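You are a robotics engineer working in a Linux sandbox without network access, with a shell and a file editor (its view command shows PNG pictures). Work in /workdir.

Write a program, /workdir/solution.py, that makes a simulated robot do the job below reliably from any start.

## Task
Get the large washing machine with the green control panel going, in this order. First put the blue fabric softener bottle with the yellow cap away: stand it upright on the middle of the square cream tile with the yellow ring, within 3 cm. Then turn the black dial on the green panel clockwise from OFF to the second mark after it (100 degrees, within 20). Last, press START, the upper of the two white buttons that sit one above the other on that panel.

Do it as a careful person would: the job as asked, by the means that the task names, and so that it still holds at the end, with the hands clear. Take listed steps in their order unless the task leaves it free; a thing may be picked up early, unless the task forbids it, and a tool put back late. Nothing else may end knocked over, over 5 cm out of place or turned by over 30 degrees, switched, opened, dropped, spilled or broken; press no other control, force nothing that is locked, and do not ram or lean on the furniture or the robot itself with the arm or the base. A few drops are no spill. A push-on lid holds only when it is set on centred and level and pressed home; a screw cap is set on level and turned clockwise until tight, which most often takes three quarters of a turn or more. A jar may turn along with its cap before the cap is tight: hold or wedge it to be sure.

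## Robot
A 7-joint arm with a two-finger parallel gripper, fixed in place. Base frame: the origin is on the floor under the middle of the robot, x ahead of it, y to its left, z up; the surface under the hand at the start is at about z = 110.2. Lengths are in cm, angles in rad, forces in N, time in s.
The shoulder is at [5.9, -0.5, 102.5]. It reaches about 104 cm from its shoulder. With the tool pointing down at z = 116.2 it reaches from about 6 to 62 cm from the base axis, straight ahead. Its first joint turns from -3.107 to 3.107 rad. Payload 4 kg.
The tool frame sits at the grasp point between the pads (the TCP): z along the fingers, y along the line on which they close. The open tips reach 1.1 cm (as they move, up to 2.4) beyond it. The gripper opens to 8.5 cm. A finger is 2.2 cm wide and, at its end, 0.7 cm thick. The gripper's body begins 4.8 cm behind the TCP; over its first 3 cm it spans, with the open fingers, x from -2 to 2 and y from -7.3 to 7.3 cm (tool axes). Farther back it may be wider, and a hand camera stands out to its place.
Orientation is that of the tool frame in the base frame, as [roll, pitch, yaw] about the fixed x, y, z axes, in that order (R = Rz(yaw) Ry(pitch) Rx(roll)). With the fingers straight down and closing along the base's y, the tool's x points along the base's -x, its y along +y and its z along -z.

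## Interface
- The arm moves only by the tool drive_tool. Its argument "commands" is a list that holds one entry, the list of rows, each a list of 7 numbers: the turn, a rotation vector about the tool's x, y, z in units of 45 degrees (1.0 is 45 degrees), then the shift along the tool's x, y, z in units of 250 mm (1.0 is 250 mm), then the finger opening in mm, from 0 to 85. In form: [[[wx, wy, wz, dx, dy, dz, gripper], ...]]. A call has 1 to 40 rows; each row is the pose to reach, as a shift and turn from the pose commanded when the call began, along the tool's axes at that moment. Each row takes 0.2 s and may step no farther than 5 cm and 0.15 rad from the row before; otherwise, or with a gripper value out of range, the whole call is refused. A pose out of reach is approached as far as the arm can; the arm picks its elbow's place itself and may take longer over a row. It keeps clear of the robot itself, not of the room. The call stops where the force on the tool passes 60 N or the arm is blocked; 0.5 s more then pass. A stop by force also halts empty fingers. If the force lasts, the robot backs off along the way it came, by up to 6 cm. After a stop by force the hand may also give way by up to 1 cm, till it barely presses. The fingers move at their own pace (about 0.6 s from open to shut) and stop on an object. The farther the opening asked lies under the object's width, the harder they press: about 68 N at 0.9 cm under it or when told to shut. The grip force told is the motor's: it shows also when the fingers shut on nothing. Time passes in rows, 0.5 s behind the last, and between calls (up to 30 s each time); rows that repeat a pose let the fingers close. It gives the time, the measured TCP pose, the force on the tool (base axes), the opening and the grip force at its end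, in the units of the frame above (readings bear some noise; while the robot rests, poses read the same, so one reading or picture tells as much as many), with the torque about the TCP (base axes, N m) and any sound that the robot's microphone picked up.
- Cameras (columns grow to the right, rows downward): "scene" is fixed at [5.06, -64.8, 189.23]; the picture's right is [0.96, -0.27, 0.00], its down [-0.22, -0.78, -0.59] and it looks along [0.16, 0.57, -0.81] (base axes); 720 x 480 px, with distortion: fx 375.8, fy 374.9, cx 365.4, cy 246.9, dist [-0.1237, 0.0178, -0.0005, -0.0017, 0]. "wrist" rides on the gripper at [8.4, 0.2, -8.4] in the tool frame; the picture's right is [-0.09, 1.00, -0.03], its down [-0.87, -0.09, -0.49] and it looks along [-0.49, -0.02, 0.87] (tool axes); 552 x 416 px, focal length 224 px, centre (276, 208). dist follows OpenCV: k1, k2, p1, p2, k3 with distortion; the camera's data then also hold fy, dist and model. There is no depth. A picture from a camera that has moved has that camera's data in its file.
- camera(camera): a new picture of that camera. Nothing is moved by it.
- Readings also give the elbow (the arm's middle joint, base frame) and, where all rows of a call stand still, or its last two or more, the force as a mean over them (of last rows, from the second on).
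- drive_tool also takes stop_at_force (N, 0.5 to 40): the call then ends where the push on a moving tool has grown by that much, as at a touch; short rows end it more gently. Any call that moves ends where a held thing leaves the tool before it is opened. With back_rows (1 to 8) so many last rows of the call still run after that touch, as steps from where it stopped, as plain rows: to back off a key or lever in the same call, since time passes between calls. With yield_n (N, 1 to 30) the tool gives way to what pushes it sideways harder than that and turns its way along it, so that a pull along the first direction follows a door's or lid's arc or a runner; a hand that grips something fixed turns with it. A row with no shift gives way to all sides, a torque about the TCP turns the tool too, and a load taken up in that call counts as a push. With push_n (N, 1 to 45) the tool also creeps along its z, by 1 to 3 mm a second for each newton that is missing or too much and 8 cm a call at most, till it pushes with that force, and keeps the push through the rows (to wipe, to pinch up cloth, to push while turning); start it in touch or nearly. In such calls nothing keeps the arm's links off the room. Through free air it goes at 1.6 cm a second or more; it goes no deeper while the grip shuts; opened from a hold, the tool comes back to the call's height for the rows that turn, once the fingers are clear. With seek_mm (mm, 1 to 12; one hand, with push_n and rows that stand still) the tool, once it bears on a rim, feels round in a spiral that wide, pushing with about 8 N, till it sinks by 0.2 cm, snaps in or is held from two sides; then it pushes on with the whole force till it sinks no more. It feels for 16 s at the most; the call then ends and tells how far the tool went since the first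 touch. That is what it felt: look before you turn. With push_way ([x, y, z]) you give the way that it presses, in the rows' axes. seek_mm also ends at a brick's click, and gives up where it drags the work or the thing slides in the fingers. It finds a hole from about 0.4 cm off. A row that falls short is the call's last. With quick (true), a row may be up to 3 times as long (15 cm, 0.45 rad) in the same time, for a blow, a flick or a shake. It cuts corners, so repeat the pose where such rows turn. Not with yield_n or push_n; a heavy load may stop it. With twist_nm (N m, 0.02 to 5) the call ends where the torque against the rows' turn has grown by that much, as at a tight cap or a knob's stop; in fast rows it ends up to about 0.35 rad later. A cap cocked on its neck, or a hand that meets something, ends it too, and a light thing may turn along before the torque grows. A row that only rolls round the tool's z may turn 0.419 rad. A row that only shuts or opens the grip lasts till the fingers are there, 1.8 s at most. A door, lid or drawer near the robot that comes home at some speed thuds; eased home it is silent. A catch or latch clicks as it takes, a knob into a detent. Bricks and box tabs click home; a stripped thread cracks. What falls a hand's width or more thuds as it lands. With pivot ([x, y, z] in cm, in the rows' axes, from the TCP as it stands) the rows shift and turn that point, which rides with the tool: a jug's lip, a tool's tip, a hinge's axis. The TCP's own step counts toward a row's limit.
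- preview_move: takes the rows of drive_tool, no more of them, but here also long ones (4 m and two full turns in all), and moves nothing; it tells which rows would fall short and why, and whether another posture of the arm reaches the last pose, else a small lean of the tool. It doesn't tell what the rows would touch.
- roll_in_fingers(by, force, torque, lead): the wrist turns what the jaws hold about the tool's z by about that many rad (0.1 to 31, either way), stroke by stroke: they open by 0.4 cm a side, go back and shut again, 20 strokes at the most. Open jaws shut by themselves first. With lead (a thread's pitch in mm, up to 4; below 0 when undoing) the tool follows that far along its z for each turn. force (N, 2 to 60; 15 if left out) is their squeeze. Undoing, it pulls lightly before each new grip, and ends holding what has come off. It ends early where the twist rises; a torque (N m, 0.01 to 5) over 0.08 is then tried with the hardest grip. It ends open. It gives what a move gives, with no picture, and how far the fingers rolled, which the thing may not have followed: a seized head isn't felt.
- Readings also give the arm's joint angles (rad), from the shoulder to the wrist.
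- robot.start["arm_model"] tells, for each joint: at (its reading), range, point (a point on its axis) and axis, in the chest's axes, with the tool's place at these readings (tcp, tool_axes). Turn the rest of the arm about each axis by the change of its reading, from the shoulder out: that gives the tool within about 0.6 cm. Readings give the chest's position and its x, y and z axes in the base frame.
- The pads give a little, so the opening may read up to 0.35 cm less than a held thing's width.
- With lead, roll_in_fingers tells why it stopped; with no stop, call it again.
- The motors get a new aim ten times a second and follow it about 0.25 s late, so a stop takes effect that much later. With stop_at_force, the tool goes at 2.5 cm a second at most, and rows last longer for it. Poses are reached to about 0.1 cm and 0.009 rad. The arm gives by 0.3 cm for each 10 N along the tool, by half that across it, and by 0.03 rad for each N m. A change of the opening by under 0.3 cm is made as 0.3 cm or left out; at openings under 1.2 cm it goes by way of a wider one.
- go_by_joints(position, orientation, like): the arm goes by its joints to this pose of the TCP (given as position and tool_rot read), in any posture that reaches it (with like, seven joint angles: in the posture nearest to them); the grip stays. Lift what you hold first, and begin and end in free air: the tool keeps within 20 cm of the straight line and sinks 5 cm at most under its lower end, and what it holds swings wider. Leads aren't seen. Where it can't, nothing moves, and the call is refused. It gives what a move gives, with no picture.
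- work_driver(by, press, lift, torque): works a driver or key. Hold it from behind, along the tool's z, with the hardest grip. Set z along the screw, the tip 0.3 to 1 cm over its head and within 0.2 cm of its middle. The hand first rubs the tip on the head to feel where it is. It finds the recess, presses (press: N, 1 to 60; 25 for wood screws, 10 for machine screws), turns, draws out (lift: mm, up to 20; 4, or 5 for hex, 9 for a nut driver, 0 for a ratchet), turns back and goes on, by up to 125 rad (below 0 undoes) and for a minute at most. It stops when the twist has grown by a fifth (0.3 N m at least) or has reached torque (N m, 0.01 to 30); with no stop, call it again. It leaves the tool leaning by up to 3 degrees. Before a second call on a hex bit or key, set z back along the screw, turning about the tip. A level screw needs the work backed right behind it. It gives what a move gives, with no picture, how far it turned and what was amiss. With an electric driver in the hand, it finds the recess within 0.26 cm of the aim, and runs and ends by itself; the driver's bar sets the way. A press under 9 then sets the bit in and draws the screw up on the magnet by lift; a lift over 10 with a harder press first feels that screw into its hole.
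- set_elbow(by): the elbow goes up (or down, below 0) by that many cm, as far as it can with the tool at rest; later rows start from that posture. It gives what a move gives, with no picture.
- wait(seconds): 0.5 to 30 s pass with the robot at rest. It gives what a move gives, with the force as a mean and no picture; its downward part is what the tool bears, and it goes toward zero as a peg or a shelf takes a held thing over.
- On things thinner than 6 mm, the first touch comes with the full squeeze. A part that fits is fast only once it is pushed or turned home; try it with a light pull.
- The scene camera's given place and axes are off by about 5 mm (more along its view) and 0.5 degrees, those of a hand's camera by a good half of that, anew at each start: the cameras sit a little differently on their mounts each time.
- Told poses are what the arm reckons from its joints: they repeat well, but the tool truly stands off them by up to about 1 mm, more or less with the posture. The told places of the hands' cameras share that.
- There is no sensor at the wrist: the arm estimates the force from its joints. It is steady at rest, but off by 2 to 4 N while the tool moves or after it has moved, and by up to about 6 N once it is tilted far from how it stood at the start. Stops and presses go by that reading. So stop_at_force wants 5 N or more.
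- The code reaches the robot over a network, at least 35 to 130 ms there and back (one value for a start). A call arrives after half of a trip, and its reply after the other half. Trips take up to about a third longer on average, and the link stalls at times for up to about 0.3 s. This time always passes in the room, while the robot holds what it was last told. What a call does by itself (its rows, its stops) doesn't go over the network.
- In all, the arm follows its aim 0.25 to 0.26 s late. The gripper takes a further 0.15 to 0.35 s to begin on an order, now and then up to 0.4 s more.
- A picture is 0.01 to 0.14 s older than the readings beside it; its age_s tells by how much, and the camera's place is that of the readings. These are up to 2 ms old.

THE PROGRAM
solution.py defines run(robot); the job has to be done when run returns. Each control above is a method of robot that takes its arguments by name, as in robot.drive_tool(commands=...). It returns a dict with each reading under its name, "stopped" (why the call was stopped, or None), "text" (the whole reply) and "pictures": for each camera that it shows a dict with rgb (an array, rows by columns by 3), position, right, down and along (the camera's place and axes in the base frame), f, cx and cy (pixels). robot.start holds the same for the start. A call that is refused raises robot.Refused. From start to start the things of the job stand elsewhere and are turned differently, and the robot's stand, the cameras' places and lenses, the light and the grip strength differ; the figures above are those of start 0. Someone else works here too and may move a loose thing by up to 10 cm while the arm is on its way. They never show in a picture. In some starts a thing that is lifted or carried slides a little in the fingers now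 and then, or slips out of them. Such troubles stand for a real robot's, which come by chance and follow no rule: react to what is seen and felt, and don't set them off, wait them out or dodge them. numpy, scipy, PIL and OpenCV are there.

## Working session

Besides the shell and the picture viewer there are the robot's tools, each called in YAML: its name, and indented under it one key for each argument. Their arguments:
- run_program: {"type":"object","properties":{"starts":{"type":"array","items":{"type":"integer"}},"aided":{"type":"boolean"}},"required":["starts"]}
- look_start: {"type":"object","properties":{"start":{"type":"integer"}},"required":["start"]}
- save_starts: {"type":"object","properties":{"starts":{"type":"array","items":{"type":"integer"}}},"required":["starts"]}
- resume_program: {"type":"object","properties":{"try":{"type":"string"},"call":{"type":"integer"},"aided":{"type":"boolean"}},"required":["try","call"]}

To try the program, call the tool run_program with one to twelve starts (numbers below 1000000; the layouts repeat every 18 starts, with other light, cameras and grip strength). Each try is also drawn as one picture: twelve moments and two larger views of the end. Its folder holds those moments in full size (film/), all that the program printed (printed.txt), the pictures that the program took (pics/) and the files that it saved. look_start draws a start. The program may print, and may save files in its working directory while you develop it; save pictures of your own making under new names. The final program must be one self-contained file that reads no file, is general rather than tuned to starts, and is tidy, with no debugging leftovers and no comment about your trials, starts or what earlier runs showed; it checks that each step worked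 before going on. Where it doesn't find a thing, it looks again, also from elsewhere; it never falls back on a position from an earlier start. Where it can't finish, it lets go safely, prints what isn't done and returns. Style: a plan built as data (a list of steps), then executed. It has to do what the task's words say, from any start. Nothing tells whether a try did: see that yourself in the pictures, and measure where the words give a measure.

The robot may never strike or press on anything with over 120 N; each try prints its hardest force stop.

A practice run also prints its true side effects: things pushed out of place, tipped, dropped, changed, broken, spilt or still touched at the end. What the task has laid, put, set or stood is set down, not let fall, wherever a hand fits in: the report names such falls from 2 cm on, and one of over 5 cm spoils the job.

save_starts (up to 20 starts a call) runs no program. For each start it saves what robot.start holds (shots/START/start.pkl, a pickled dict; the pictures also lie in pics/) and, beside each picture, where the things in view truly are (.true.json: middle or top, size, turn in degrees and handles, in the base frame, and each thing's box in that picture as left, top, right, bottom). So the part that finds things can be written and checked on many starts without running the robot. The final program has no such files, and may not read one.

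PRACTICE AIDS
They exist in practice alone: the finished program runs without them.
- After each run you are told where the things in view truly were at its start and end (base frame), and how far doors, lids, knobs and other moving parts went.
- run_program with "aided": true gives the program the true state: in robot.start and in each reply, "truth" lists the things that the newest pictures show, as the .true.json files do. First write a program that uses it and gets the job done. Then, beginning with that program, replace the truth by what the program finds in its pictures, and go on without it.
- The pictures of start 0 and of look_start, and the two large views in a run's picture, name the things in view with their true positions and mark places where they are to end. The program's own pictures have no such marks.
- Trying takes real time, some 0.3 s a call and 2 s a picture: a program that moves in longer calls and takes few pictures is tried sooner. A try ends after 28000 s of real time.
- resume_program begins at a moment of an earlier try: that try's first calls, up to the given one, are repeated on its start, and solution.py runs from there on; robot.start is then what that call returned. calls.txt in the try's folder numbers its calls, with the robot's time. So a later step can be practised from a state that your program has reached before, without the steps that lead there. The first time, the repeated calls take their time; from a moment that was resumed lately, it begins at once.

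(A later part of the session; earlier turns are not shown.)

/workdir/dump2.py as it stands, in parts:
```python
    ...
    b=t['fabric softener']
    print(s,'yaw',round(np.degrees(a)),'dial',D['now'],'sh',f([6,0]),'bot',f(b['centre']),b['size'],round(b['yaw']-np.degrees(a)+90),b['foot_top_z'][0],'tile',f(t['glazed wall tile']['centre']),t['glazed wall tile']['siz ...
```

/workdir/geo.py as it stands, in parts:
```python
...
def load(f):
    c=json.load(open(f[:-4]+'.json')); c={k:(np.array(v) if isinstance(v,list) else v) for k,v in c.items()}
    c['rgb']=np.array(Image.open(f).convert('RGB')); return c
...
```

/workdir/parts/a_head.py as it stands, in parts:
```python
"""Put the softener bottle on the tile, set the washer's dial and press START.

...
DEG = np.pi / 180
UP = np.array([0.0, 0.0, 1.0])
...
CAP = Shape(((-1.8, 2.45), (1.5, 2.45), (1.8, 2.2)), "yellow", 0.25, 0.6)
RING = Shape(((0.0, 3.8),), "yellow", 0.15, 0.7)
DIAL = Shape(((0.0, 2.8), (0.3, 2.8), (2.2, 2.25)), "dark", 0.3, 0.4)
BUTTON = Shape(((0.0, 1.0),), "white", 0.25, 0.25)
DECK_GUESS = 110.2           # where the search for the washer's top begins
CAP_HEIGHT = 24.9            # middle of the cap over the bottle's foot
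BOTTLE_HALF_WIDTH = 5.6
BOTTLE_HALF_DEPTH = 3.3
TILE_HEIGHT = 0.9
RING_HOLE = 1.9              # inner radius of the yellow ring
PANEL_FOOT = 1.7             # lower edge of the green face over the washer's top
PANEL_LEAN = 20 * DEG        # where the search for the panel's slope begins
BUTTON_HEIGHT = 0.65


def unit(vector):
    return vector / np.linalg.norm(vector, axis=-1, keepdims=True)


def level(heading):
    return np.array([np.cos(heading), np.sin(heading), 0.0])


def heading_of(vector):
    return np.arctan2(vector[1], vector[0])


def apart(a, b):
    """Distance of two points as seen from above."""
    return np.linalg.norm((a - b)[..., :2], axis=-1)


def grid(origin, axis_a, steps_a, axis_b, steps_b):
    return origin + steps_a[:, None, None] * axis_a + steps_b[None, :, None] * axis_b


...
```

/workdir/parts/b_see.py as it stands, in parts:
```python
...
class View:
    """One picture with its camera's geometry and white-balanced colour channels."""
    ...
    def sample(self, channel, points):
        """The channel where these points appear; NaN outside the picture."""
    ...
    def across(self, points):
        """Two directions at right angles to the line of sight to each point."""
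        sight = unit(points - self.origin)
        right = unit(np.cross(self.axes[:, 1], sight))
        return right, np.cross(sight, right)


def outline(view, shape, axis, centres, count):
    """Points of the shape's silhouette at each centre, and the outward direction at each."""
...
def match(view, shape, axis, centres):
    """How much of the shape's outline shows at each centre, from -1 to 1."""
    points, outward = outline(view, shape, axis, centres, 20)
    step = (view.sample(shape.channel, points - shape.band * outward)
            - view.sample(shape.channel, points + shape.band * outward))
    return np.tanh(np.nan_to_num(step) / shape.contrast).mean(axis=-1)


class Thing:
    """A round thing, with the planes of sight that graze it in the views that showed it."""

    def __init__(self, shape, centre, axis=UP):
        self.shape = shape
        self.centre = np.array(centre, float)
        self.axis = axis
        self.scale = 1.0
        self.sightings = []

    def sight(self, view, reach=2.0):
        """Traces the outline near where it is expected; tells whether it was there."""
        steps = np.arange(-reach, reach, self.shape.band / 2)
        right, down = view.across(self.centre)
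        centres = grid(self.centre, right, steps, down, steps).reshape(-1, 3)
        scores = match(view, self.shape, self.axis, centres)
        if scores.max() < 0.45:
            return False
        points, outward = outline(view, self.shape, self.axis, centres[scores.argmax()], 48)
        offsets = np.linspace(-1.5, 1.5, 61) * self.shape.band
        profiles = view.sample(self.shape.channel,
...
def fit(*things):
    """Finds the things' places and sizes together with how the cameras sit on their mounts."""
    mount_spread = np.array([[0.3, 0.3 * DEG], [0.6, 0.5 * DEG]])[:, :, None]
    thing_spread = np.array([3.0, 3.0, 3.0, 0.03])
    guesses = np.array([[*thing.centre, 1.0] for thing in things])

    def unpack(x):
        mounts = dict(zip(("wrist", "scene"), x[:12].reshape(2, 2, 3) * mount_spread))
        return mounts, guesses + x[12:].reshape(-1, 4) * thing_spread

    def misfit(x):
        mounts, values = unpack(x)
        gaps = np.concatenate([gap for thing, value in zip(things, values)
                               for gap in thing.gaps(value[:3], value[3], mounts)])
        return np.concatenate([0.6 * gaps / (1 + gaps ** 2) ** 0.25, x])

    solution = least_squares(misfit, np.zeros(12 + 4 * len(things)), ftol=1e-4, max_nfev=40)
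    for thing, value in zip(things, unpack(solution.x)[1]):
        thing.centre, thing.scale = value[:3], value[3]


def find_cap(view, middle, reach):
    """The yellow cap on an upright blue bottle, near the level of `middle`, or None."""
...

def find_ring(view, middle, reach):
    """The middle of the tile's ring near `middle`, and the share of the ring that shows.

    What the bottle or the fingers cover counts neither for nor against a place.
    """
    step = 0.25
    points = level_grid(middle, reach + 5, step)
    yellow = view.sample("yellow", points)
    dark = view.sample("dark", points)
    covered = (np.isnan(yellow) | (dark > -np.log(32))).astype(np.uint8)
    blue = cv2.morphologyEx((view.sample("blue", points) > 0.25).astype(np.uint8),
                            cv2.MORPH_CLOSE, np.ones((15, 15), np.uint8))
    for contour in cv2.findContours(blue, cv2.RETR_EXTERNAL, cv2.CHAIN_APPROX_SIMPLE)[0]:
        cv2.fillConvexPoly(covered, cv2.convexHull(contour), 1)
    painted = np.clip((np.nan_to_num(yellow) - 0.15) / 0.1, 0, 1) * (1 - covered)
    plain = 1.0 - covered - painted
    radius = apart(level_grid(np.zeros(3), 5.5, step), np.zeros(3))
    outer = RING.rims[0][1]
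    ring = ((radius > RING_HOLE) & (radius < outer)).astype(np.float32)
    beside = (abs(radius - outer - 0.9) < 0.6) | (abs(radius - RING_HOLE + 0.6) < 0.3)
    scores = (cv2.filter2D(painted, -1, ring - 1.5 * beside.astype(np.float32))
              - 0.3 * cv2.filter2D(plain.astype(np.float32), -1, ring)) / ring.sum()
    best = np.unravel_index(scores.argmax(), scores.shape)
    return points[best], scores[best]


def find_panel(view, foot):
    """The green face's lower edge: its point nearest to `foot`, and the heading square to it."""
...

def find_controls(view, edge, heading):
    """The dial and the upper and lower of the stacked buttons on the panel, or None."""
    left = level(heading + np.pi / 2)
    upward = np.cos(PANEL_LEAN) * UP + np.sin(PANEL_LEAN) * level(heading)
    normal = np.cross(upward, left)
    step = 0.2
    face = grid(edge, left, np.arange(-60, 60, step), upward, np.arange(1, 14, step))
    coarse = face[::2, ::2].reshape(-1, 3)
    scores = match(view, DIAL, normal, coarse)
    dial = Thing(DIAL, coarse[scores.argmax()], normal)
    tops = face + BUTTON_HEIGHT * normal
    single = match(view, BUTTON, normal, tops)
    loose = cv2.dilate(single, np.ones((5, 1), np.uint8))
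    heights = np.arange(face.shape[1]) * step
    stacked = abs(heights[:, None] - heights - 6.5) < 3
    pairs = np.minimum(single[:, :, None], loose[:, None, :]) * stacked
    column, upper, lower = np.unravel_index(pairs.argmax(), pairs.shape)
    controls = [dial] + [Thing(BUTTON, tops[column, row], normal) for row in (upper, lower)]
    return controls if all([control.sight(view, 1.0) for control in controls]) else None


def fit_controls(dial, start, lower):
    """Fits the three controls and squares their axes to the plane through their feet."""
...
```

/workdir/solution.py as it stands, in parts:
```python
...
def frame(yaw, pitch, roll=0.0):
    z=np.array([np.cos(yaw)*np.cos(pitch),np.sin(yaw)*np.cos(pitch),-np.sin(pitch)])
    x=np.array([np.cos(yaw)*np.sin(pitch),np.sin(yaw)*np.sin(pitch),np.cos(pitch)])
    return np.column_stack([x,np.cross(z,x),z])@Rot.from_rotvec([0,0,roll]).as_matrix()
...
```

View /workdir/z.png

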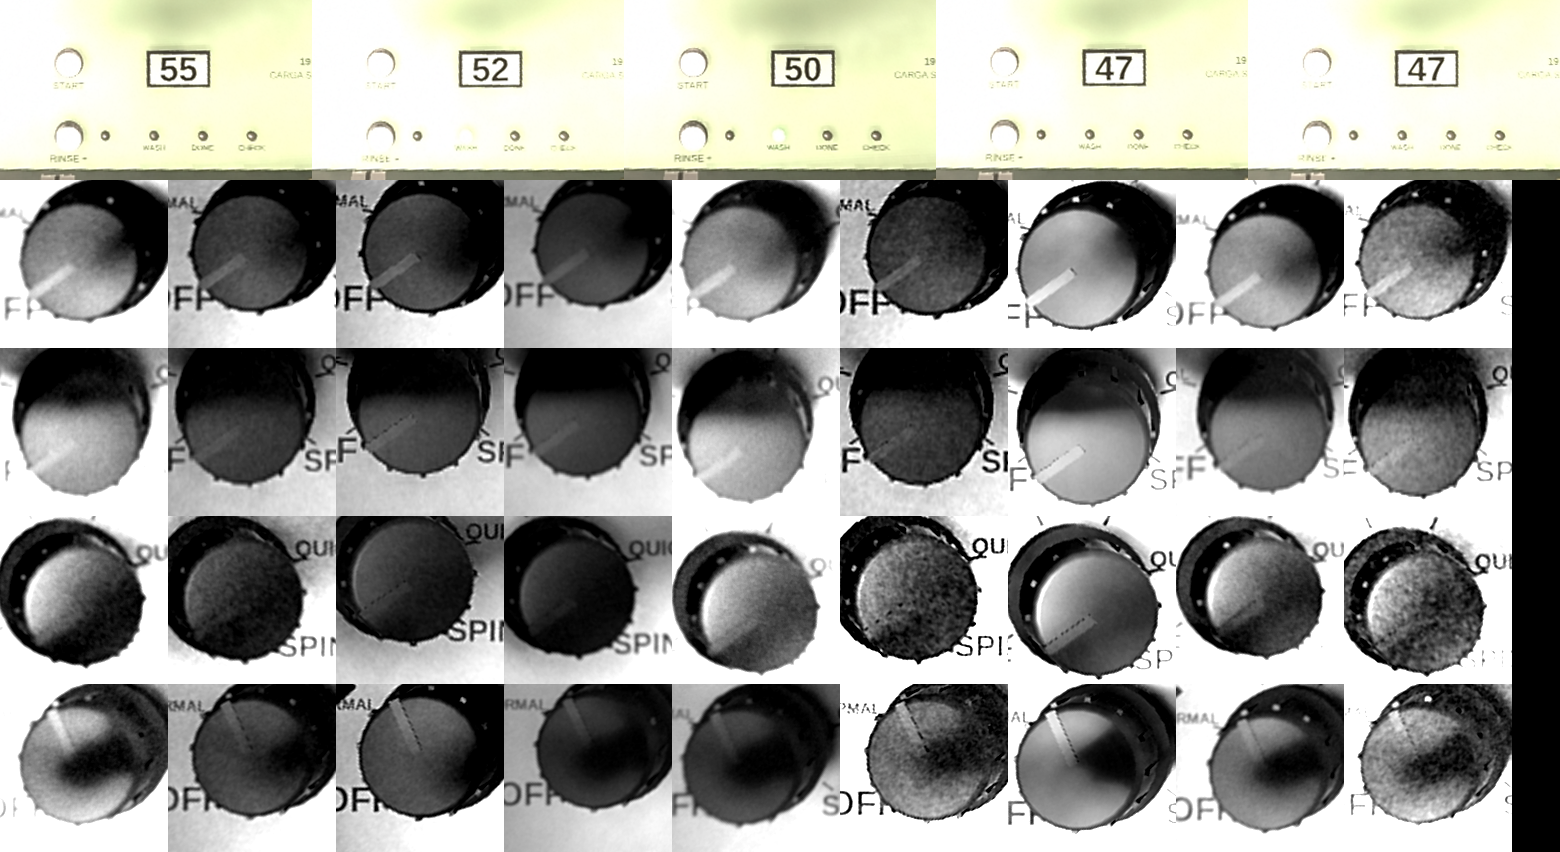

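```bash
cd /workdir; python - <<'E'
p='parts/b_see.py'; s=open(p).read()
s=s.replace('''    def __init__(self, shape, centre, axis=UP):
        self.shape = shape
        self.centre = np.array(centre, float)
        self.axis = axis
        self.scale = 1.0
        self.sightings = []

    def sight(self, view, reach=2.0):
        """Traces the outline near where it is expected; tells whether it was there."""
        steps = np.arange(-reach, reach, self.shape.band / 2)
        right, down = view.across(self.centre)
        centres = grid(self.centre, right, steps, down, steps).reshape(-1, 3)
        scores = match(view, self.shape, self.axis, centres)
        if scores.max() < 0.45:
            return False
        points, outward = outline(view, self.shape, self.axis, centres[scores.argmax()], 48)
''','''    def __init__(self, shape, centre, axis=UP, spread=(3.0, 3.0, 0.8)):
        self.shape = shape
        self.centre = np.array(centre, float)
        self.axis = axis
        self.spread = spread
        self.scale = 1.0
        self.sightings = []

    def spot(self, view, reach):
        """Where the centre appears to this view, within `reach` of its place, or None."""
        steps = np.arange(-reach, reach, self.shape.band / 3)
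        right, down = view.across(self.centre)
        centres = grid(self.centre, right, steps, down, steps).reshape(-1, 3)
        scores = match(view, self.shape, self.axis, centres)
        if scores.max() < 0.45:
            return None
        near = np.linalg.norm(centres - centres[scores.argmax()], axis=1) < self.shape.band
        return centres[near & (scores > 0.95 * scores.max())].mean(axis=0)

    def sight(self, view, reach=2.5):
        """Traces the outline near where it is expected; tells whether it was there."""
        centre = self.spot(view, reach)
        if centre is None:
            return False
        points, outward = outline(view, self.shape, self.axis, centre, 48)
''')
s=s.replace('''    thing_spread = np.array([3.0, 3.0, 3.0, 0.03])
''','''    thing_spread = np.array([[*thing.spread, 0.03] for thing in things])
''')
s=s.replace('''def find_ring(view, middle, reach):''','''def find_ring(view, middle, reach, cap=None):''')
s=s.replace('''    painted = np.clip(''','''    if cap is not None:
        rays = unit(points - view.origin)
        covered[np.linalg.norm(np.cross(rays, cap - view.origin), axis=-1) < 5] = 1
    painted = np.clip(''')
s=s.replace('''    dial = Thing(DIAL, coarse[scores.argmax()], normal)
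''','''    spread = (0.8, 0.8, 0.8)
    dial = Thing(DIAL, coarse[scores.argmax()], normal, spread)
''')
s=s.replace('''    controls = [dial] + [Thing(BUTTON, tops[column, row], normal) for row in (upper, lower)]
''','''    controls = [dial] + [Thing(BUTTON, tops[column, row], normal, spread)
                         for row in (upper, lower)]
''')
s=s.replace('''    left = level(heading + np.pi / 2)
    upward = np.cos(PANEL_LEAN) * UP + np.sin(PANEL_LEAN) * level(heading)
    normal = np.cross(upward, left)
    step = 0.2
    face = grid(edge, left,''','''    normal = np.sin(PANEL_LEAN) * UP - np.cos(PANEL_LEAN) * level(heading)
    right, upward = face_axes(normal)
    step = 0.2
    face = grid(edge, right,''')
s=s.replace('''def find_controls(''','''def face_axes(normal):
    """Rightward and upward on a face, for someone who stands before it."""
    right = unit(np.cross(UP, normal))
    return right, np.cross(normal, right)


def find_controls(''')
s+='''def read_pointer(view, dial):
    """The dial's turn from OFF by the faint stripe on its face, or None if that isn't clear."""
    centre = dial.spot(view, 1.5)
    if centre is None:
        return None
    face = centre + DIAL.rims[-1][0] * dial.scale * dial.axis
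    right, upward = face_axes(dial.axis)
    turns = np.arange(-54, 306, 3) * DEG
    ridges = []
    for angle in turns + OFF_MARK:
        along = np.sin(angle) * right + np.cos(angle) * upward
        strip = grid(face, along, np.arange(0.4, 1.8, 0.1),
                     np.cross(dial.axis, along), np.arange(-4, 5) * 0.1)
        shade = view.sample("dark", strip).mean(axis=0)
        ridges.append((np.minimum(shade[:3], shade[6:]) - shade[3:6]).max())
    ridges = np.nan_to_num(ridges)
    turn = turns[ridges.argmax()]
    rival = ridges[abs(turns - turn) > 30 * DEG].max()
    return turn if ridges.max() > max(2 * rival, 0.015) else None


def display_changed(before, after, button):
    """Whether the panel beside the button differs between two views from the same pose."""
    right, upward = face_axes(button.axis)
    patch = grid(button.centre, right, np.arange(-14, 14, 0.1), upward, np.arange(-3.5, 3.5, 0.1))
    change = after.sample("dark", patch) - before.sample("dark", patch)
    change = cv2.GaussianBlur(np.nan_to_num(change - np.nanmedian(change)), (0, 0), 1.0)
    return abs(change).max() > 0.15


'''
open(p,'w').write(s)
p='parts/a_head.py'; s=open(p).read()
s=s.replace('''BUTTON_HEIGHT = 0.65
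''','''BUTTON_HEIGHT = 0.65
OFF_MARK = -125 * DEG        # clockwise from the top of the dial
MARK_SPACING = 50 * DEG
MARKS_TO_TURN = 2

OPEN = 8.5
SHUT_TIP = 2.35              # how far the shut fingers reach beyond the TCP
GRIP_DROP = 0.6              # the pads take the cap this far under its middle
CARRY_LIFT = 2.6
PLACE_TOLERANCE = 2.0


class Trouble(Exception):
    """A step did not work."""
''')
s=s.replace("BOTTLE_HALF_DEPTH = 3.3\n","")
open(p,'w').write(s)
E
cat > parts/c_move.py <<'E'
# ------------------------------------------------------------------------------------ moving

def hand(heading, pitch, roll=0.0):
    """Tool axes: fingers along the heading, pitched down, camera on top, then rolled clockwise."""
    fingers = np.cos(pitch) * level(heading) - np.sin(pitch) * UP
    back = np.sin(pitch) * level(heading) + np.cos(pitch) * UP
    axes = np.column_stack([back, np.cross(fingers, back), fingers])
    return axes @ Rotation.from_rotvec(roll * UP).as_matrix()


class Arm:
    """The robot's controls in terms of poses in the base frame."""

    def __init__(self, robot):
        self.robot = robot
        self.reading = robot.start
        self.opening = OPEN
        model = robot.start["arm_model"]
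        joints = np.array(model["point"])
        self.shoulder = np.array(robot.start["chest position"]) + [*joints[0, :2], joints[1, 2]]
        self.upper_arm = np.linalg.norm(joints[3] - joints[1])
        self.forearm = np.linalg.norm(joints[5] - joints[3])
        self.hand_length = np.linalg.norm(model["tcp"] - joints[5])

    @property
    def position(self):
        return np.array(self.reading["position"])

    @property
    def axes(self):
        return Rotation.from_euler("xyz", self.reading["tool_rot"]).as_matrix()

    @property
    def width(self):
        return self.reading["width"]

    def heard(self, sound):
        return sound in str(self.reading.get("heard"))

    def heading_to(self, point):
        return heading_of(point - self.shoulder)

    def wrist(self, position, axes):
        return position - self.hand_length * axes[:, 2]

    def slack(self, position, axes):
        """How much reach is left at this pose."""
        stretch = np.linalg.norm(self.wrist(position, axes) - self.shoulder)
        return self.upper_arm + self.forearm - stretch

    def look(self, camera="wrist"):
        return View(camera, self.robot.camera(camera=camera)["pictures"][camera])

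    def wait(self, seconds):
        self.reading = self.robot.wait(seconds=seconds)

    def drive(self, shift, turn, step=3.5, **options):
        """Shifts and turns the tool in its own axes; tells whether it got through unstopped."""
        count = int(max(np.linalg.norm(shift) / step, np.linalg.norm(turn) / 0.12)) + 1
        count = min(count, 40)
        whole = np.concatenate([turn / (45 * DEG), shift / 25])
        rows = [[*map(float, whole * row / count), 10 * float(self.opening)]
                for row in range(1, count + 1)]
        self.reading = self.robot.drive_tool(commands=[rows], **options)
        return not self.reading["stopped"]

    def shift(self, by, step=3.5, **options):
        return self.drive(by @ self.axes, np.zeros(3), step, **options)

    def roll(self, by, **options):
        return self.drive(np.zeros(3), by * UP, **options)

    def grip(self, opening):
        self.opening = opening
        self.drive(np.zeros(3), np.zeros(3))

    def head_for(self, position, axes, step=3.5):
        """Goes straight towards a pose; tells whether the tool got there."""
        turn = Rotation.from_matrix(self.axes.T @ axes).as_rotvec()
        self.drive((position - self.position) @ self.axes, turn, step)
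        return (np.linalg.norm(position - self.position) < 1.2
                and Rotation.from_matrix(self.axes.T @ axes).magnitude() < 4 * DEG)

    def move(self, position, axes, step=3.5):
        if not self.head_for(position, axes, step):
            if self.reading["stopped"] or not self.head_for(position, axes, step):
                raise Trouble(f"the arm fell short of a pose ({self.reading['stopped']})")

    def raise_elbow(self, position, heading, pitch):
        """Takes a pose straight out from the shoulder, with the elbow up and the wrist centred."""
        axes = hand(heading, pitch)
        wrist = self.wrist(position, axes) - self.shoulder
        span, upper, fore = np.linalg.norm(wrist), self.upper_arm, self.forearm
        bend = np.arccos(np.clip((span ** 2 - upper ** 2 - fore ** 2) / (2 * upper * fore), -1, 1))
        lean = (np.arctan2(wrist @ level(heading), wrist[2])
                - np.arctan2(fore * np.sin(bend), upper + fore * np.cos(bend)))
        like = np.array([heading, lean, 0, bend, 0, np.pi / 2 + pitch - lean - bend, 0])
        if abs(like - self.reading["joint angles"])[2::2].max() > 0.35:
            try:
                self.reading = self.robot.go_by_joints(
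                    position=position.tolist(), like=like.tolist(),
                    orientation=Rotation.from_matrix(axes).as_euler("xyz").tolist())
            except self.robot.Refused:
                pass
        self.move(position, axes)


E
cat > parts/d_job.py <<'E'
# ----------------------------------------------------------------------------------- the job

class Job:
    """The steps of the job, and what has been seen and done so far."""

    def __init__(self, robot):
        self.arm = Arm(robot)
        self.deck = DECK_GUESS       # height of the washer's top
        self.cap = None              # middle of the bottle's cap
        self.tile = None             # middle of the tile's face
        self.scene_error = np.zeros(3)
        self.controls = None         # dial, START and the button under it
        self.marks_passed = 0

    def over_deck(self, point, height):
        return np.array([point[0], point[1], self.deck + height])

    # The lookout: the hand high enough to pass over the bottle.

    def raise_hand(self):
        """Brings the hand up near the robot, fingers forward and camera on top."""
        arm = self.arm
        arm.shift(8 * UP)
        side = -np.sign(arm.reading["joint angles"][6])
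        for reach, height, pitch, roll in ((36, 30, 60, 110), (38, 43, 32, 0)):
            position = arm.shoulder + reach * level(0) + height * UP
            arm.head_for(position, hand(0, pitch * DEG, side * roll * DEG))
        arm.raise_elbow(position, 0.0, pitch * DEG)

    def look_out(self, target):
        """A wrist view from high up towards a point."""
        arm = self.arm
        heading = arm.heading_to(target)
        wrist = arm.shoulder + 20 * level(heading) + 61 * UP
        dip = np.arctan2(wrist[2] - 6 - target[2], apart(target, arm.shoulder) - 43)
        axes = hand(heading, np.clip(dip - 25 * DEG, 20 * DEG, 38 * DEG))
        arm.move(wrist + arm.hand_length * axes[:, 2], axes)
        return arm.look()

    def lookouts(self, hint, height):
        """Where to look for a thing: at the hint if there is one, then all round."""
        around = [self.over_deck(self.arm.shoulder + 65 * level(heading * DEG), height)
                  for heading in (0, -30, -60, -30, 0, 30, 60)]
        if hint is None:
            return around
        aside = 12 * level(self.arm.heading_to(hint) + np.pi / 2)
        return [hint, hint - aside, hint + aside] + around

    def rise(self):
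        """Lifts the hand above the bottle's top."""
        arm = self.arm
        missing = self.deck + CAP_HEIGHT + 8 - arm.position[2]
        if missing > 0.5:
            arm.head_for(arm.position + missing * UP, arm.axes)

    # The bottle.

    def locate_bottle(self):
        arm = self.arm
        middle = self.over_deck(arm.shoulder, CAP_HEIGHT)
        hint = find_cap(arm.look("scene"), middle, 95)
        for target in self.lookouts(hint.centre if hint else self.cap, CAP_HEIGHT):
            cap = find_cap(self.look_out(target), middle, 95)
            if cap:
                cap.sight(arm.look("scene"), 4.0)
                fit(cap)
                self.cap = cap.centre
                return
        raise Trouble("no upright bottle in sight")

    def locate_tile(self):
        arm = self.arm
        middle = self.over_deck(arm.shoulder, TILE_HEIGHT)
        hint, share = find_ring(arm.look("scene"), middle, 95, self.cap)
        for target in self.lookouts(hint if share > 0.3 else self.cap, TILE_HEIGHT):
            view = self.look_out(target)
            centre, share = find_ring(view, middle, 95, self.cap)
            ring = Thing(RING, centre)
            if share > 0.55 and ring.sight(view, 1.0):
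                scene = arm.look("scene")
                ring.sight(scene, 4.0)
                fit(ring)
                self.tile = ring.centre
                self.deck = (self.tile[2] - TILE_HEIGHT + self.cap[2] - CAP_HEIGHT) / 2
                centre, share = find_ring(scene, self.tile, 3, self.cap)
                if share > 0.4 and apart(centre, self.tile) < 3.5:
                    self.scene_error = centre - self.tile
                return
        raise Trouble("no tile in sight")

    def follow_tile(self, view, cap):
        """Notes where the tile is now, if this view shows that it has moved."""
        centre, share = find_ring(view, self.tile, 14, cap)
        if view.camera == "scene":
            centre = centre - self.scene_error
        if share > 0.2 and apart(centre, self.tile) > 1.5:
            self.tile = centre

    def see_cap(self, view, expected, reach):
        cap = find_cap(view, expected, reach)
        if cap:
            fit(cap)
        return cap.centre if cap else None

    def carrying_pitch(self):
        """The steepest hand that reaches the cap both where it is and over the tile."""
        arm = self.arm
        ends = [self.over_deck(point, CAP_HEIGHT + CARRY_LIFT) for point in (self.cap, self.tile)]
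        for pitch in np.arange(34, 4, -2) * DEG:
            if min(arm.slack(end, hand(arm.heading_to(end), pitch)) for end in ends) > 4:
                break
        return pitch

    def grasp_bottle(self):
        """Shuts the fingers on the cap, following the bottle if it is moved meanwhile."""
        arm = self.arm
        for _ in range(5):
            heading, pitch = arm.heading_to(self.cap), self.carrying_pitch()
            axes = hand(heading, pitch)
            before = self.cap - 9 * level(heading) + 6 * UP
            arm.move(before, axes)
            seen = self.see_cap(arm.look(), self.cap, 16)
            if seen is None:
                self.locate_bottle()
                continue
            moved, self.cap = apart(seen, self.cap), seen
            if moved > 1.5:
                continue
            arm.move(self.cap - GRIP_DROP * UP, axes, step=1.5)
            seen = self.see_cap(arm.look(), self.cap, 3)
            if seen is not None and apart(seen, arm.position) < 1.8:
                arm.grip(0.0)
                if self.holds_cap():
                    return pitch
            self.let_go()
        raise Trouble("the bottle could not be grasped")

    def holds_cap(self):
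        return abs(self.arm.width - 2 * CAP.rims[0][1]) < 1.0

    def cap_in_hand(self, view):
        """Where the held cap is, measured from the TCP, or None if it is gone."""
        arm = self.arm
        seen = self.see_cap(view, arm.position, 3) if self.holds_cap() else None
        return None if seen is None else seen - arm.position

    def carry_bottle(self, pitch):
        """Takes the held bottle low and slowly towards the tile, until there or until it slips."""
        arm = self.arm
        taken = self.cap_in_hand(arm.look())
        height = arm.position[2] + CARRY_LIFT
        arm.shift(CARRY_LIFT * UP, step=0.6)
        for _ in range(20):
            view = arm.look()
            held = self.cap_in_hand(view)
            if taken is None or held is None or taken[2] - held[2] > 0.9:
                return
            self.follow_tile(arm.look("scene"), arm.position)
            self.follow_tile(view, arm.position)
            way = apart(self.tile, arm.position)
            if way < 0.5:
                return
            goal = arm.position + (self.tile - arm.position) / np.ceil(way / 8)
            goal[2] = height + max(taken[2] - held[2], 0)
            arm.head_for(goal, hand(arm.heading_to(goal), pitch), step=1.2)

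    def set_down(self):
        """Lowers the held bottle until something bears it."""
        arm = self.arm
        if self.holds_cap():
            arm.shift(-(CARRY_LIFT + 1.5) * UP, step=0.2, stop_at_force=9)

    def let_go(self):
        """Opens the fingers and draws them back and up from the cap."""
        arm = self.arm
        if arm.opening < OPEN:
            arm.grip(OPEN)
        ahead = level(heading_of(arm.axes[:, 2]))
        arm.shift(6.5 * UP - 9 * ahead, step=1.5)

    def put_bottle_on_tile(self):
        arm = self.arm
        for _ in range(6):
            pitch = self.grasp_bottle()
            self.carry_bottle(pitch)
            self.set_down()
            self.cap = self.over_deck(arm.position, CAP_HEIGHT + TILE_HEIGHT)
            self.let_go()
            view = arm.look()
            seen = self.see_cap(view, self.cap, 16)
            if seen is None:
                self.locate_bottle()
                view = arm.look()
            else:
                self.cap = seen
            self.follow_tile(arm.look("scene"), self.cap)
            self.follow_tile(view, self.cap)
            if apart(self.cap, self.tile) < PLACE_TOLERANCE:
                return
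        raise Trouble("the bottle is not on the middle of the tile")

    # The panel.

    def facing_panel(self, yaw=0.0, roll=0.0):
        normal = self.controls[0].axis
        return hand(heading_of(-normal) + yaw, np.arcsin(normal[2]), roll)

    def bottle_clearance(self, position, axes):
        """How far the line of arm and hand passes from the bottle's side, seen from above."""
        arm = self.arm
        wrist = arm.wrist(position, axes)
        line = np.vstack([np.linspace(arm.shoulder, wrist, 30), np.linspace(wrist, position, 15)])
        return apart(line, self.cap).min() - BOTTLE_HALF_WIDTH

    def sight_controls(self, position, axes):
        """Looks at the panel from this pose and improves what is known of its controls."""
        if self.bottle_clearance(position, axes) < 6:
            raise Trouble("the bottle stands in the way to the panel")
        self.arm.move(position, axes)
        view = self.arm.look()
        seen = [control.sight(view) for control in self.controls]
        fit_controls(*self.controls)
        return seen

    def locate_panel(self):
        arm = self.arm
        self.rise()
        foot = self.over_deck(arm.shoulder, PANEL_FOOT)
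        panel = find_panel(arm.look(), foot) or find_panel(arm.look("scene"), foot)
        for target in self.lookouts(None, 10):
            panel = panel or find_panel(self.look_out(target), foot)
        if not panel:
            raise Trouble("no green panel in sight")
        for swing in (0, 10 * DEG, -10 * DEG):
            edge, heading = panel
            reach = apart(edge, foot) - 32
            position = self.over_deck(foot + reach * level(heading + swing), CAP_HEIGHT + 9)
            arm.move(position, hand(heading + swing, 25 * DEG))
            arm.raise_elbow(position, heading + swing, 25 * DEG)
            view = arm.look()
            panel = find_panel(view, foot) or panel
            self.controls = find_controls(view, *panel)
            if self.controls:
                break
        else:
            raise Trouble("the dial and the buttons are not in sight")
        dial, start, _ = self.controls
        for roll in (0, -30 * DEG, 30 * DEG):
            between = 0.6 * dial.centre + 0.4 * start.centre
            self.sight_controls(between + 25 * dial.axis, self.facing_panel(roll=roll))
        if min(len(control.sightings) for control in self.controls) < 2:
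            raise Trouble("the controls were not seen again from nearer")

    def turn_dial(self):
        """Turns the dial to the click of its second mark, in more strokes if the fingers slip."""
        arm = self.arm
        dial = self.controls[0]
        goal = MARKS_TO_TURN * MARK_SPACING
        for roll in (goal / 2, -goal / 2):
            pose = dial.centre + 10 * dial.axis, self.facing_panel(roll=roll)
            if not self.sight_controls(*pose)[0]:
                raise Trouble("the dial is not where it was seen")
        missing = goal - self.marks_passed * MARK_SPACING
        for _ in range(4):
            arm.move(dial.centre + 3.5 * dial.axis, self.facing_panel(roll=-missing / 2))
            self.grip_dial()
            self.stroke_dial(missing)
            arm.grip(OPEN)
            arm.shift(4 * dial.axis, step=1.0)
            arm.move(dial.centre + 8 * dial.axis, self.facing_panel(roll=goal / 2))
            pointer = read_pointer(arm.look(), dial)
            if self.marks_passed == MARKS_TO_TURN or pointer is None:
                pointer = self.marks_passed * MARK_SPACING
            missing = goal - pointer
            if abs(missing) < 10 * DEG:
                return
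        raise Trouble("the dial did not reach its second mark")

    def grip_dial(self):
        """Feels for the panel with the open fingertips, then shuts them just clear of it."""
        arm = self.arm
        dial = self.controls[0]
        for force in (7, 12):
            depth = (arm.position - dial.centre) @ dial.axis
            if depth > 1.9 and arm.shift(-depth * dial.axis, step=0.25, stop_at_force=force):
                raise Trouble("the fingers did not meet the panel")
        arm.shift(1.35 * dial.axis, step=0.5)
        diameter = 2 * DIAL.rims[0][1] * dial.scale
        arm.grip(diameter - 1.2)
        if abs(arm.width - diameter) > 1.0:
            raise Trouble("the dial is not between the fingers")

    def stroke_dial(self, turn):
        """Rolls the gripped dial, counting its clicks, to the last mark or a little past `turn`."""
        arm = self.arm
        count = int(abs(turn) / (11 * DEG)) + 1
        since_click = MARK_SPACING / 4
        for by in [turn / count] * count + [np.sign(turn) * 4 * DEG] * 2:
            free = arm.roll(by)
            since_click += abs(by)
            if arm.heard("click") and since_click > MARK_SPACING / 2:
                self.marks_passed += int(np.sign(by))
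                since_click = 0.0
            if not free or self.marks_passed == MARKS_TO_TURN:
                return

    def pressing_yaw(self):
        """The least sideways slant of the hand at which the arm passes the bottle well."""
        start = self.controls[1]
        options = []
        for yaw in np.arange(-40, 41, 5) * DEG:
            axes = self.facing_panel(yaw)
            position = start.centre - SHUT_TIP * axes[:, 2]
            if self.arm.slack(position, axes) > 1.5:
                options.append((min(self.bottle_clearance(position, axes), 13), -abs(yaw), yaw))
        if not options:
            raise Trouble("START is out of reach")
        return max(options)[2]

    def is_running(self):
        """A running machine counts down on its display."""
        arm = self.arm
        first = arm.look()
        for _ in range(2):
            arm.wait(1.1)
            if display_changed(first, arm.look(), self.controls[1]):
                return True
        return False

    def press_start(self):
        """Presses START, and again harder only if the machine is idle: a second press pauses it."""
        arm = self.arm
        dial, start, _ = self.controls
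        arm.move(dial.centre + 14 * dial.axis, self.facing_panel())
        arm.grip(0.0)
        yaw = self.pressing_yaw()
        axes = self.facing_panel(yaw)
        fingers = axes[:, 2]
        seen = [self.sight_controls(start.centre - away * fingers, axes)[1] for away in (14, 9)]
        if not any(seen):
            raise Trouble("START is not where it was seen")
        # A slanted hand meets the button with one edge of its fingertips.
        edge = SHUT_TIP * fingers + np.clip(2 * yaw, -0.5, 0.5) * axes[:, 1]
        for force in (15, 28, 45):
            for away in (3.0, 0.9):
                arm.move(start.centre + away * start.axis - edge, axes, step=1.5)
            arm.press(-start.axis, force)
            arm.shift(2.5 * start.axis, step=1.5)
            arm.move(start.centre - 16 * fingers, axes)
            if self.is_running():
                return
        raise Trouble("the machine did not start")

    def stand_clear(self):
        """After a step that failed: puts down what is held and backs the open hand away."""
        arm = self.arm
        if self.controls is None and arm.opening == 0:
            self.set_down()
            self.let_go()
        elif self.controls is not None:
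            dial = self.controls[0]
            if arm.opening > 0:
                arm.grip(OPEN)
            arm.shift(-max(12 - (arm.position - dial.centre) @ dial.axis, 0) * arm.axes[:, 2])


Step = namedtuple("Step", "what action attempts")
PLAN = [
    Step("raise the hand", Job.raise_hand, 1),
    Step("find the bottle", Job.locate_bottle, 2),
    Step("find the tile", Job.locate_tile, 2),
    Step("stand the bottle on the tile", Job.put_bottle_on_tile, 2),
    Step("find the dial and START", Job.locate_panel, 2),
    Step("turn the dial to the second mark", Job.turn_dial, 2),
    Step("press START", Job.press_start, 1),
]


def attempt(job, step):
    """Runs a step, which checks its own result; tells whether it worked."""
    faults = (Trouble, job.arm.robot.Refused)
    try:
        step.action(job)
        return True
    except faults as fault:
        print(f"{step.what}: {fault}")
    try:
        job.stand_clear()
    except faults as fault:
        print(f"standing clear: {fault}")
    return False


def run(robot):
    job = Job(robot)
    for index, step in enumerate(PLAN):
        if not any(attempt(job, step) for _ in range(step.attempts)):
            print("Not done:", "; ".join(rest.what for rest in PLAN[index:]))
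            return
    print("Done: the bottle is on the tile, the dial is set and the machine is running.")
E
python - <<'E'
p='/workdir/parts/c_move.py'; s=open(p).read()
s=s.replace('''    def head_for(''','''    def press(self, direction, force):
        """Creeps on from nearly in touch until the tool pushes with this force."""
        rows = [[0.0] * 6 + [10 * float(self.opening)]] * 4
        self.reading = self.robot.drive_tool(commands=[rows], push_n=force,
                                             push_way=(direction @ self.axes).tolist())

    def head_for(''')
open(p,'w').write(s)
E
cat > parts/z_debug.py <<'E'


# ---- development only
_run = run
def run(robot):
    import sys, pickle, traceback
    np.set_printoptions(precision=2, suppress=True, linewidth=250)
    log = open('log.txt', 'w'); n = [0]
    def L(*a): print(*a, file=log, flush=True)
    def fmt(v):
        if isinstance(v, Thing): return f'T{v.centre} s{v.scale:.3f} n{len(v.sightings)}'
        if isinstance(v, (list, tuple)): return '(' + ', '.join(map(fmt, v)) + ')'
        if isinstance(v, (float, np.floating)): return f'{v:.3f}'
        return str(v)
    class R:
        start = robot.start; Refused = robot.Refused
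        def __getattr__(s, name):
            def call(**kw):
                who = '<'.join(f.name for f in traceback.extract_stack()[::-1][1:9] if f.name not in ('w', 'drive', 'attempt', 'run', '<genexpr>', '<module>', '<listcomp>'))
                n[0] += 1
                try: r = getattr(robot, name)(**kw)
                except robot.Refused as e: L(n[0], name, who, 'REFUSED', e); raise
                if name == 'camera': L(n[0], 'cam', kw['camera'], who)
                else: L(n[0], name[:5], who[:40], 't', r['clock'], r['position'], 'F', r['ft_force'], 'w', r['width'], r['finger_force'], 'q', np.round(r['joint angles'], 2), r.get('heard', ''), (r['stopped'] or '')[:70], '|'.join(l for l in r['text'].split('\n') if ':' not in l[:45] or l.startswith('row'))[:200])
                return r
            return call
    if 'arm_model' not in robot.start: R.start = dict(robot.start, arm_model=_MODEL)
    def wrap(f, name):
        def w(*a, **k):
            v = f(*a, **k); j = a[0]
            L('    ', name, '->', fmt(v), *([fmt(a), a[0].axis] if name == 'fit_controls' else []), *(['cap', j.cap, 'tile', j.tile, 'deck', fmt(j.deck), j.scene_error] if name.startswith(('locate', 'put_')) else []))
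            return v
        return w
    g = _run.__globals__
    for name in ('find_cap', 'find_ring', 'find_panel', 'find_controls', 'fit_controls', 'read_pointer', 'display_changed', 'find_fallen', 'find_dish'):
        if name in g: g[name] = wrap(g[name], name)
    for name in ('see_cap', 'cap_in_hand', 'pressing_yaw', 'carrying_pitch'):
        setattr(Job, name, wrap(getattr(Job, name), name))
    PLAN[:] = [s._replace(action=wrap(s.action, s.action.__name__)) for s in PLAN]
    if '_hook' in g: g['_hook'](L)
    _run(R())
E
python - <<'E'
import pickle
m=pickle.load(open('/workdir/shots/0/start.pkl','rb'))['arm_model']
open('/workdir/parts/z_debug.py','a').write('_MODEL = '+repr(m)+'\n')
E
cat > build.sh <<'E'
cd /workdir; cat parts/a_head.py parts/b_see.py > see.py; cat parts/[a-d]_*.py > final.py; cat final.py parts/z_debug.py $1 > solution.py; python -c "import solution"
E
sh build.sh
```

```text
(no output)
```

run_program:
  starts: [2,6,7,9]

```text
start 2: the program ran to its end; ended at 99 s after 81 calls; force stops 0; side effects: none; picture: runs/007_start2/film.png
truly, at the start (base frame, cm): fabric softener middle [65.6, 38.3, 123.1], turned -58.0 degrees; glazed wall tile middle [72.8, 26.2, 110.4], turned -139.0 degrees; large washer cycle dial middle [54.9, 76.7, 118.9], turned to 0.0 degrees (shut 0.0, open 250.0); large washer start button middle [78.1, 53.3, 119.6], slid to -0.0 (shut 0.0, open 0.3); large washer lid middle [49.4, 36.3, 109.5], turned to -0.0 degrees (shut 0.0, open 100.0); lid middle [65.6, 38.3, 134.8], turned -58.0 degrees
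truly, at the end (base frame, cm): fabric softener middle [72.2, 26.3, 124.0], turned -69.0 degrees; glazed wall tile middle [72.8, 26.2, 110.4], turned -139.0 degrees; large washer cycle dial middle [54.9, 76.7, 118.9], turned to 98.7 degrees (shut 0.0, open 250.0); large washer start button middle [78.1, 53.3, 119.6], slid to -0.0 (shut 0.0, open 0.3); large washer extra rinse button middle [76.6, 51.9, 113.9], slid to -0.0 (shut 0.0, open 0.3); lid middle [72.2, 26.3, 135.7], turned -69.0 degrees; large washer lid middle [49.4, 36.3, 109.5], turned to -0.0 degrees (shut 0.0, open 100.0); large washer temperature button middle [63.2, 66.7, 114.4], slid to -0.0 (shut 0.0, open 0.3); enamel dish middle [44.9, 59.9, 111.7], turned -134.0 degrees; hanging rag middle [79.1, 55.1, 155.8], its own corners [[82.4, 57.7, 141.2], [74.4, 53.7, 140.5], [74.5, 51.9, 141.6], [82.5, 57.0, 140.6]], 8% lying open
truly, parts that move: large washer cycle dial turns from 0 (shut) to 250 (open) degrees: 0 at the start, 0 to 98.7 on the way, 98.7 at the end; large washer start button slides from 0 (shut) to 3 (open) mm: -0 at the start, -0 to 1.6 on the way, -0 at the end; large washer lid turns from 0 (shut) to 100 (open) degrees: -0 at the start, -0 to -0 on the way, -0 at the end; clothespin jaw turns from 0 (shut) to 14 (open) degrees: 5.4 at the start, 5.4 to 5.4 on the way, 5.4 at the end; large washer extra rinse button slides from 0 (shut) to 3 (open) mm: -0 at the start, -0 to -0 on the way, -0 at the end; large washer temperature button slides from 0 (shut) to 3 (open) mm: -0 at the start, -0 to -0 on the way, -0 at the end
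Done: the bottle is on the tile, the dial is set and the machine is running.

start 6: the program ran to its end; ended at 100 s after 84 calls; force stops 0; side effects: none; picture: runs/007_start6/film.png
truly, at the start (base frame, cm): fabric softener middle [55.5, -10.6, 122.6], turned -103.0 degrees; glazed wall tile middle [65.1, -30.8, 109.9], turned 167.0 degrees; large washer cycle dial middle [95.3, 9.4, 118.5], turned to 0.0 degrees (shut 0.0, open 250.0); large washer start button middle [93.5, -23.6, 119.1], slid to -0.0 (shut 0.0, open 0.3); large washer lid middle [61.6, -13.7, 109.0], turned to -0.0 degrees (shut 0.0, open 100.0); lid middle [55.5, -10.6, 134.3], turned -103.0 degrees; enamel dish middle [65.0, 8.3, 111.3], turned 177.0 degrees
truly, at the end (base frame, cm): fabric softener middle [64.9, -30.3, 123.5], turned -118.0 degrees; glazed wall tile middle [65.1, -30.7, 109.9], turned 167.0 degrees; large washer cycle dial middle [95.3, 9.4, 118.5], turned to 99.2 degrees (shut 0.0, open 250.0); large washer start button middle [93.5, -23.6, 119.1], slid to -0.0 (shut 0.0, open 0.3); large washer extra rinse button middle [91.4, -23.4, 113.5], slid to -0.0 (shut 0.0, open 0.3); large washer temperature button middle [93.4, -3.5, 114.0], slid to -0.0 (shut 0.0, open 0.3); large washer lid middle [61.6, -13.7, 109.0], turned to -0.0 degrees (shut 0.0, open 100.0); lid middle [64.9, -30.3, 135.2], turned -118.0 degrees; enamel dish middle [65.0, 8.3, 111.3], turned 177.0 degrees
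truly, parts that move: large washer cycle dial turns from 0 (shut) to 250 (open) degrees: 0 at the start, 0 to 99.4 on the way, 99.2 at the end; large washer start button slides from 0 (shut) to 3 (open) mm: -0 at the start, -0 to 3 on the way, -0 at the end; large washer lid turns from 0 (shut) to 100 (open) degrees: -0 at the start, -0 to -0 on the way, -0 at the end; large washer extra rinse button slides from 0 (shut) to 3 (open) mm: -0 at the start, -0 to -0 on the way, -0 at the end; large washer temperature button slides from 0 (shut) to 3 (open) mm: -0 at the start, -0 to -0 on the way, -0 at the end; black cabinet right door turns from 0 (shut) to 80 (open) degrees: 0 at the start, 0 to 0 on the way, 0 at the end
Done: the bottle is on the tile, the dial is set and the machine is running.

start 7: the program ran to its end; ended at 97 s after 87 calls; force stops 0; side effects: none; picture: runs/007_start7/film.png
truly, at the start (base frame, cm): fabric softener middle [33.9, -44.3, 122.9], turned -157.0 degrees; glazed wall tile middle [12.4, -59.4, 110.2], turned 149.0 degrees; large washer cycle dial middle [76.4, -58.5, 118.8], turned to 0.0 degrees (shut 0.0, open 250.0); large washer start button middle [52.1, -80.8, 119.4], slid to -0.0 (shut 0.0, open 0.3); enamel dish middle [49.1, -30.5, 111.6], turned 105.0 degrees
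truly, at the end (base frame, cm): fabric softener middle [12.6, -59.4, 123.8], turned 176.0 degrees; glazed wall tile middle [12.4, -59.4, 110.2], turned 149.0 degrees; large washer cycle dial middle [76.4, -58.5, 118.8], turned to 98.6 degrees (shut 0.0, open 250.0); large washer start button middle [52.1, -80.8, 119.4], slid to -0.0 (shut 0.0, open 0.3); large washer extra rinse button middle [50.8, -79.2, 113.8], slid to -0.0 (shut 0.0, open 0.3); large washer lid middle [36.3, -51.4, 109.3], turned to -0.0 degrees (shut 0.0, open 100.0); large washer temperature button middle [66.1, -66.4, 114.2], slid to -0.0 (shut 0.0, open 0.3); hanging rag middle [53.8, -81.8, 155.6], its own corners [[56.4, -85.2, 141.0], [52.7, -77.0, 140.4], [50.9, -77.1, 141.4], [55.6, -85.3, 140.4]], 8% lying open; lid middle [12.6, -59.4, 135.5], turned 176.0 degrees; enamel dish middle [49.1, -30.5, 111.6], turned 105.0 degrees; clothespin jaw middle [49.9, -75.2, 169.1], turned to -0.0 degrees (shut 0.0, open 14.0); clothespin jaw middle [50.6, -76.6, 169.0], turned to -0.0 degrees (shut 0.0, open 14.0)
truly, parts that move: large washer cycle dial turns from 0 (shut) to 250 (open) degrees: 0 at the start, 0 to 98.6 on the way, 98.6 at the end; large washer start button slides from 0 (shut) to 3 (open) mm: -0 at the start, -0 to 3 on the way, -0 at the end; large washer lid turns from 0 (shut) to 100 (open) degrees: -0 at the start, -0 to -0 on the way, -0 at the end; large washer temperature button slides from 0 (shut) to 3 (open) mm: -0 at the start, -0 to -0 on the way, -0 at the end; large washer extra rinse button slides from 0 (shut) to 3 (open) mm: -0 at the start, -0 to -0 on the way, -0 at the end; clothespin jaw turns from 0 (shut) to 14 (open) degrees: -0 at the start, -0 to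 -0 on the way, -0 at the end; clothespin jaw turns from 0 (shut) to 14 (open) degrees: -0 at the start, -0 to -0 on the way, -0 at the end; black cabinet right door turns from 0 (shut) to 80 (open) degrees: 0 at the start, 0 to 0 on the way, 0 at the end
Done: the bottle is on the tile, the dial is set and the machine is running.

start 9: the program ran to its end; ended at 105 s after 90 calls; force stops 0; side effects: none; picture: runs/007_start9/film.png
truly, at the start (base frame, cm): fabric softener middle [42.9, -62.1, 124.3], turned -158.0 degrees; glazed wall tile middle [7.3, -53.8, 111.6], turned 148.0 degrees; large washer cycle dial middle [75.7, -55.1, 120.2], turned to 0.0 degrees (shut 0.0, open 250.0); large washer start button middle [52.0, -78.1, 120.8], slid to -0.0 (shut 0.0, open 0.3); enamel dish middle [42.3, -25.3, 113.0], turned 138.0 degrees; black cabinet right door middle [77.9, -11.8, 111.8], turned to 0.0 degrees (shut 0.0, open 80.0)
truly, at the end (base frame, cm): fabric softener middle [7.4, -53.9, 125.2], turned 173.0 degrees; glazed wall tile middle [7.4, -53.8, 111.6], turned 148.0 degrees; large washer cycle dial middle [75.7, -55.1, 120.2], turned to 101.4 degrees (shut 0.0, open 250.0); large washer start button middle [52.0, -78.1, 120.8], slid to -0.0 (shut 0.0, open 0.3); large washer extra rinse button middle [50.6, -76.6, 115.2], slid to -0.0 (shut 0.0, open 0.3); large washer lid middle [35.3, -49.2, 110.7], turned to -0.0 degrees (shut 0.0, open 100.0); large washer temperature button middle [65.6, -63.3, 115.6], slid to -0.0 (shut 0.0, open 0.3); hanging rag middle [53.8, -79.1, 157.0], its own corners [[56.4, -82.4, 142.4], [52.5, -74.3, 141.8], [50.7, -74.4, 142.8], [55.7, -82.5, 141.8]], 8% lying open;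 lid middle [7.4, -53.9, 136.9], turned 173.0 degrees; enamel dish middle [42.3, -25.3, 113.0], turned 138.0 degrees; clothespin jaw middle [49.7, -72.6, 170.6], turned to -0.0 degrees (shut 0.0, open 14.0); plastic clothespin middle [50.4, -72.2, 170.6], turned -74.0 degrees
truly, parts that move: large washer cycle dial turns from 0 (shut) to 250 (open) degrees: 0 at the start, 0 to 101.8 on the way, 101.4 at the end; large washer start button slides from 0 (shut) to 3 (open) mm: -0 at the start, -0 to 3 on the way, -0 at the end; black cabinet right door turns from 0 (shut) to 80 (open) degrees: 0 at the start, 0 to 0 on the way, 0 at the end; clothespin jaw turns from 0 (shut) to 14 (open) degrees: -0 at the start, -0 to -0 on the way, -0 at the end; large washer lid turns from 0 (shut) to 100 (open) degrees: -0 at the start, -0 to -0 on the way, -0 at the end; large washer extra rinse button slides from 0 (shut) to 3 (open) mm: -0 at the start, -0 to -0 on the way, -0 at the end; large washer temperature button slides from 0 (shut) to 3 (open) mm: -0 at the start, -0 to -0 on the way, -0 at the end
Done: the bottle is on the tile, the dial is set and the machine is running.
```

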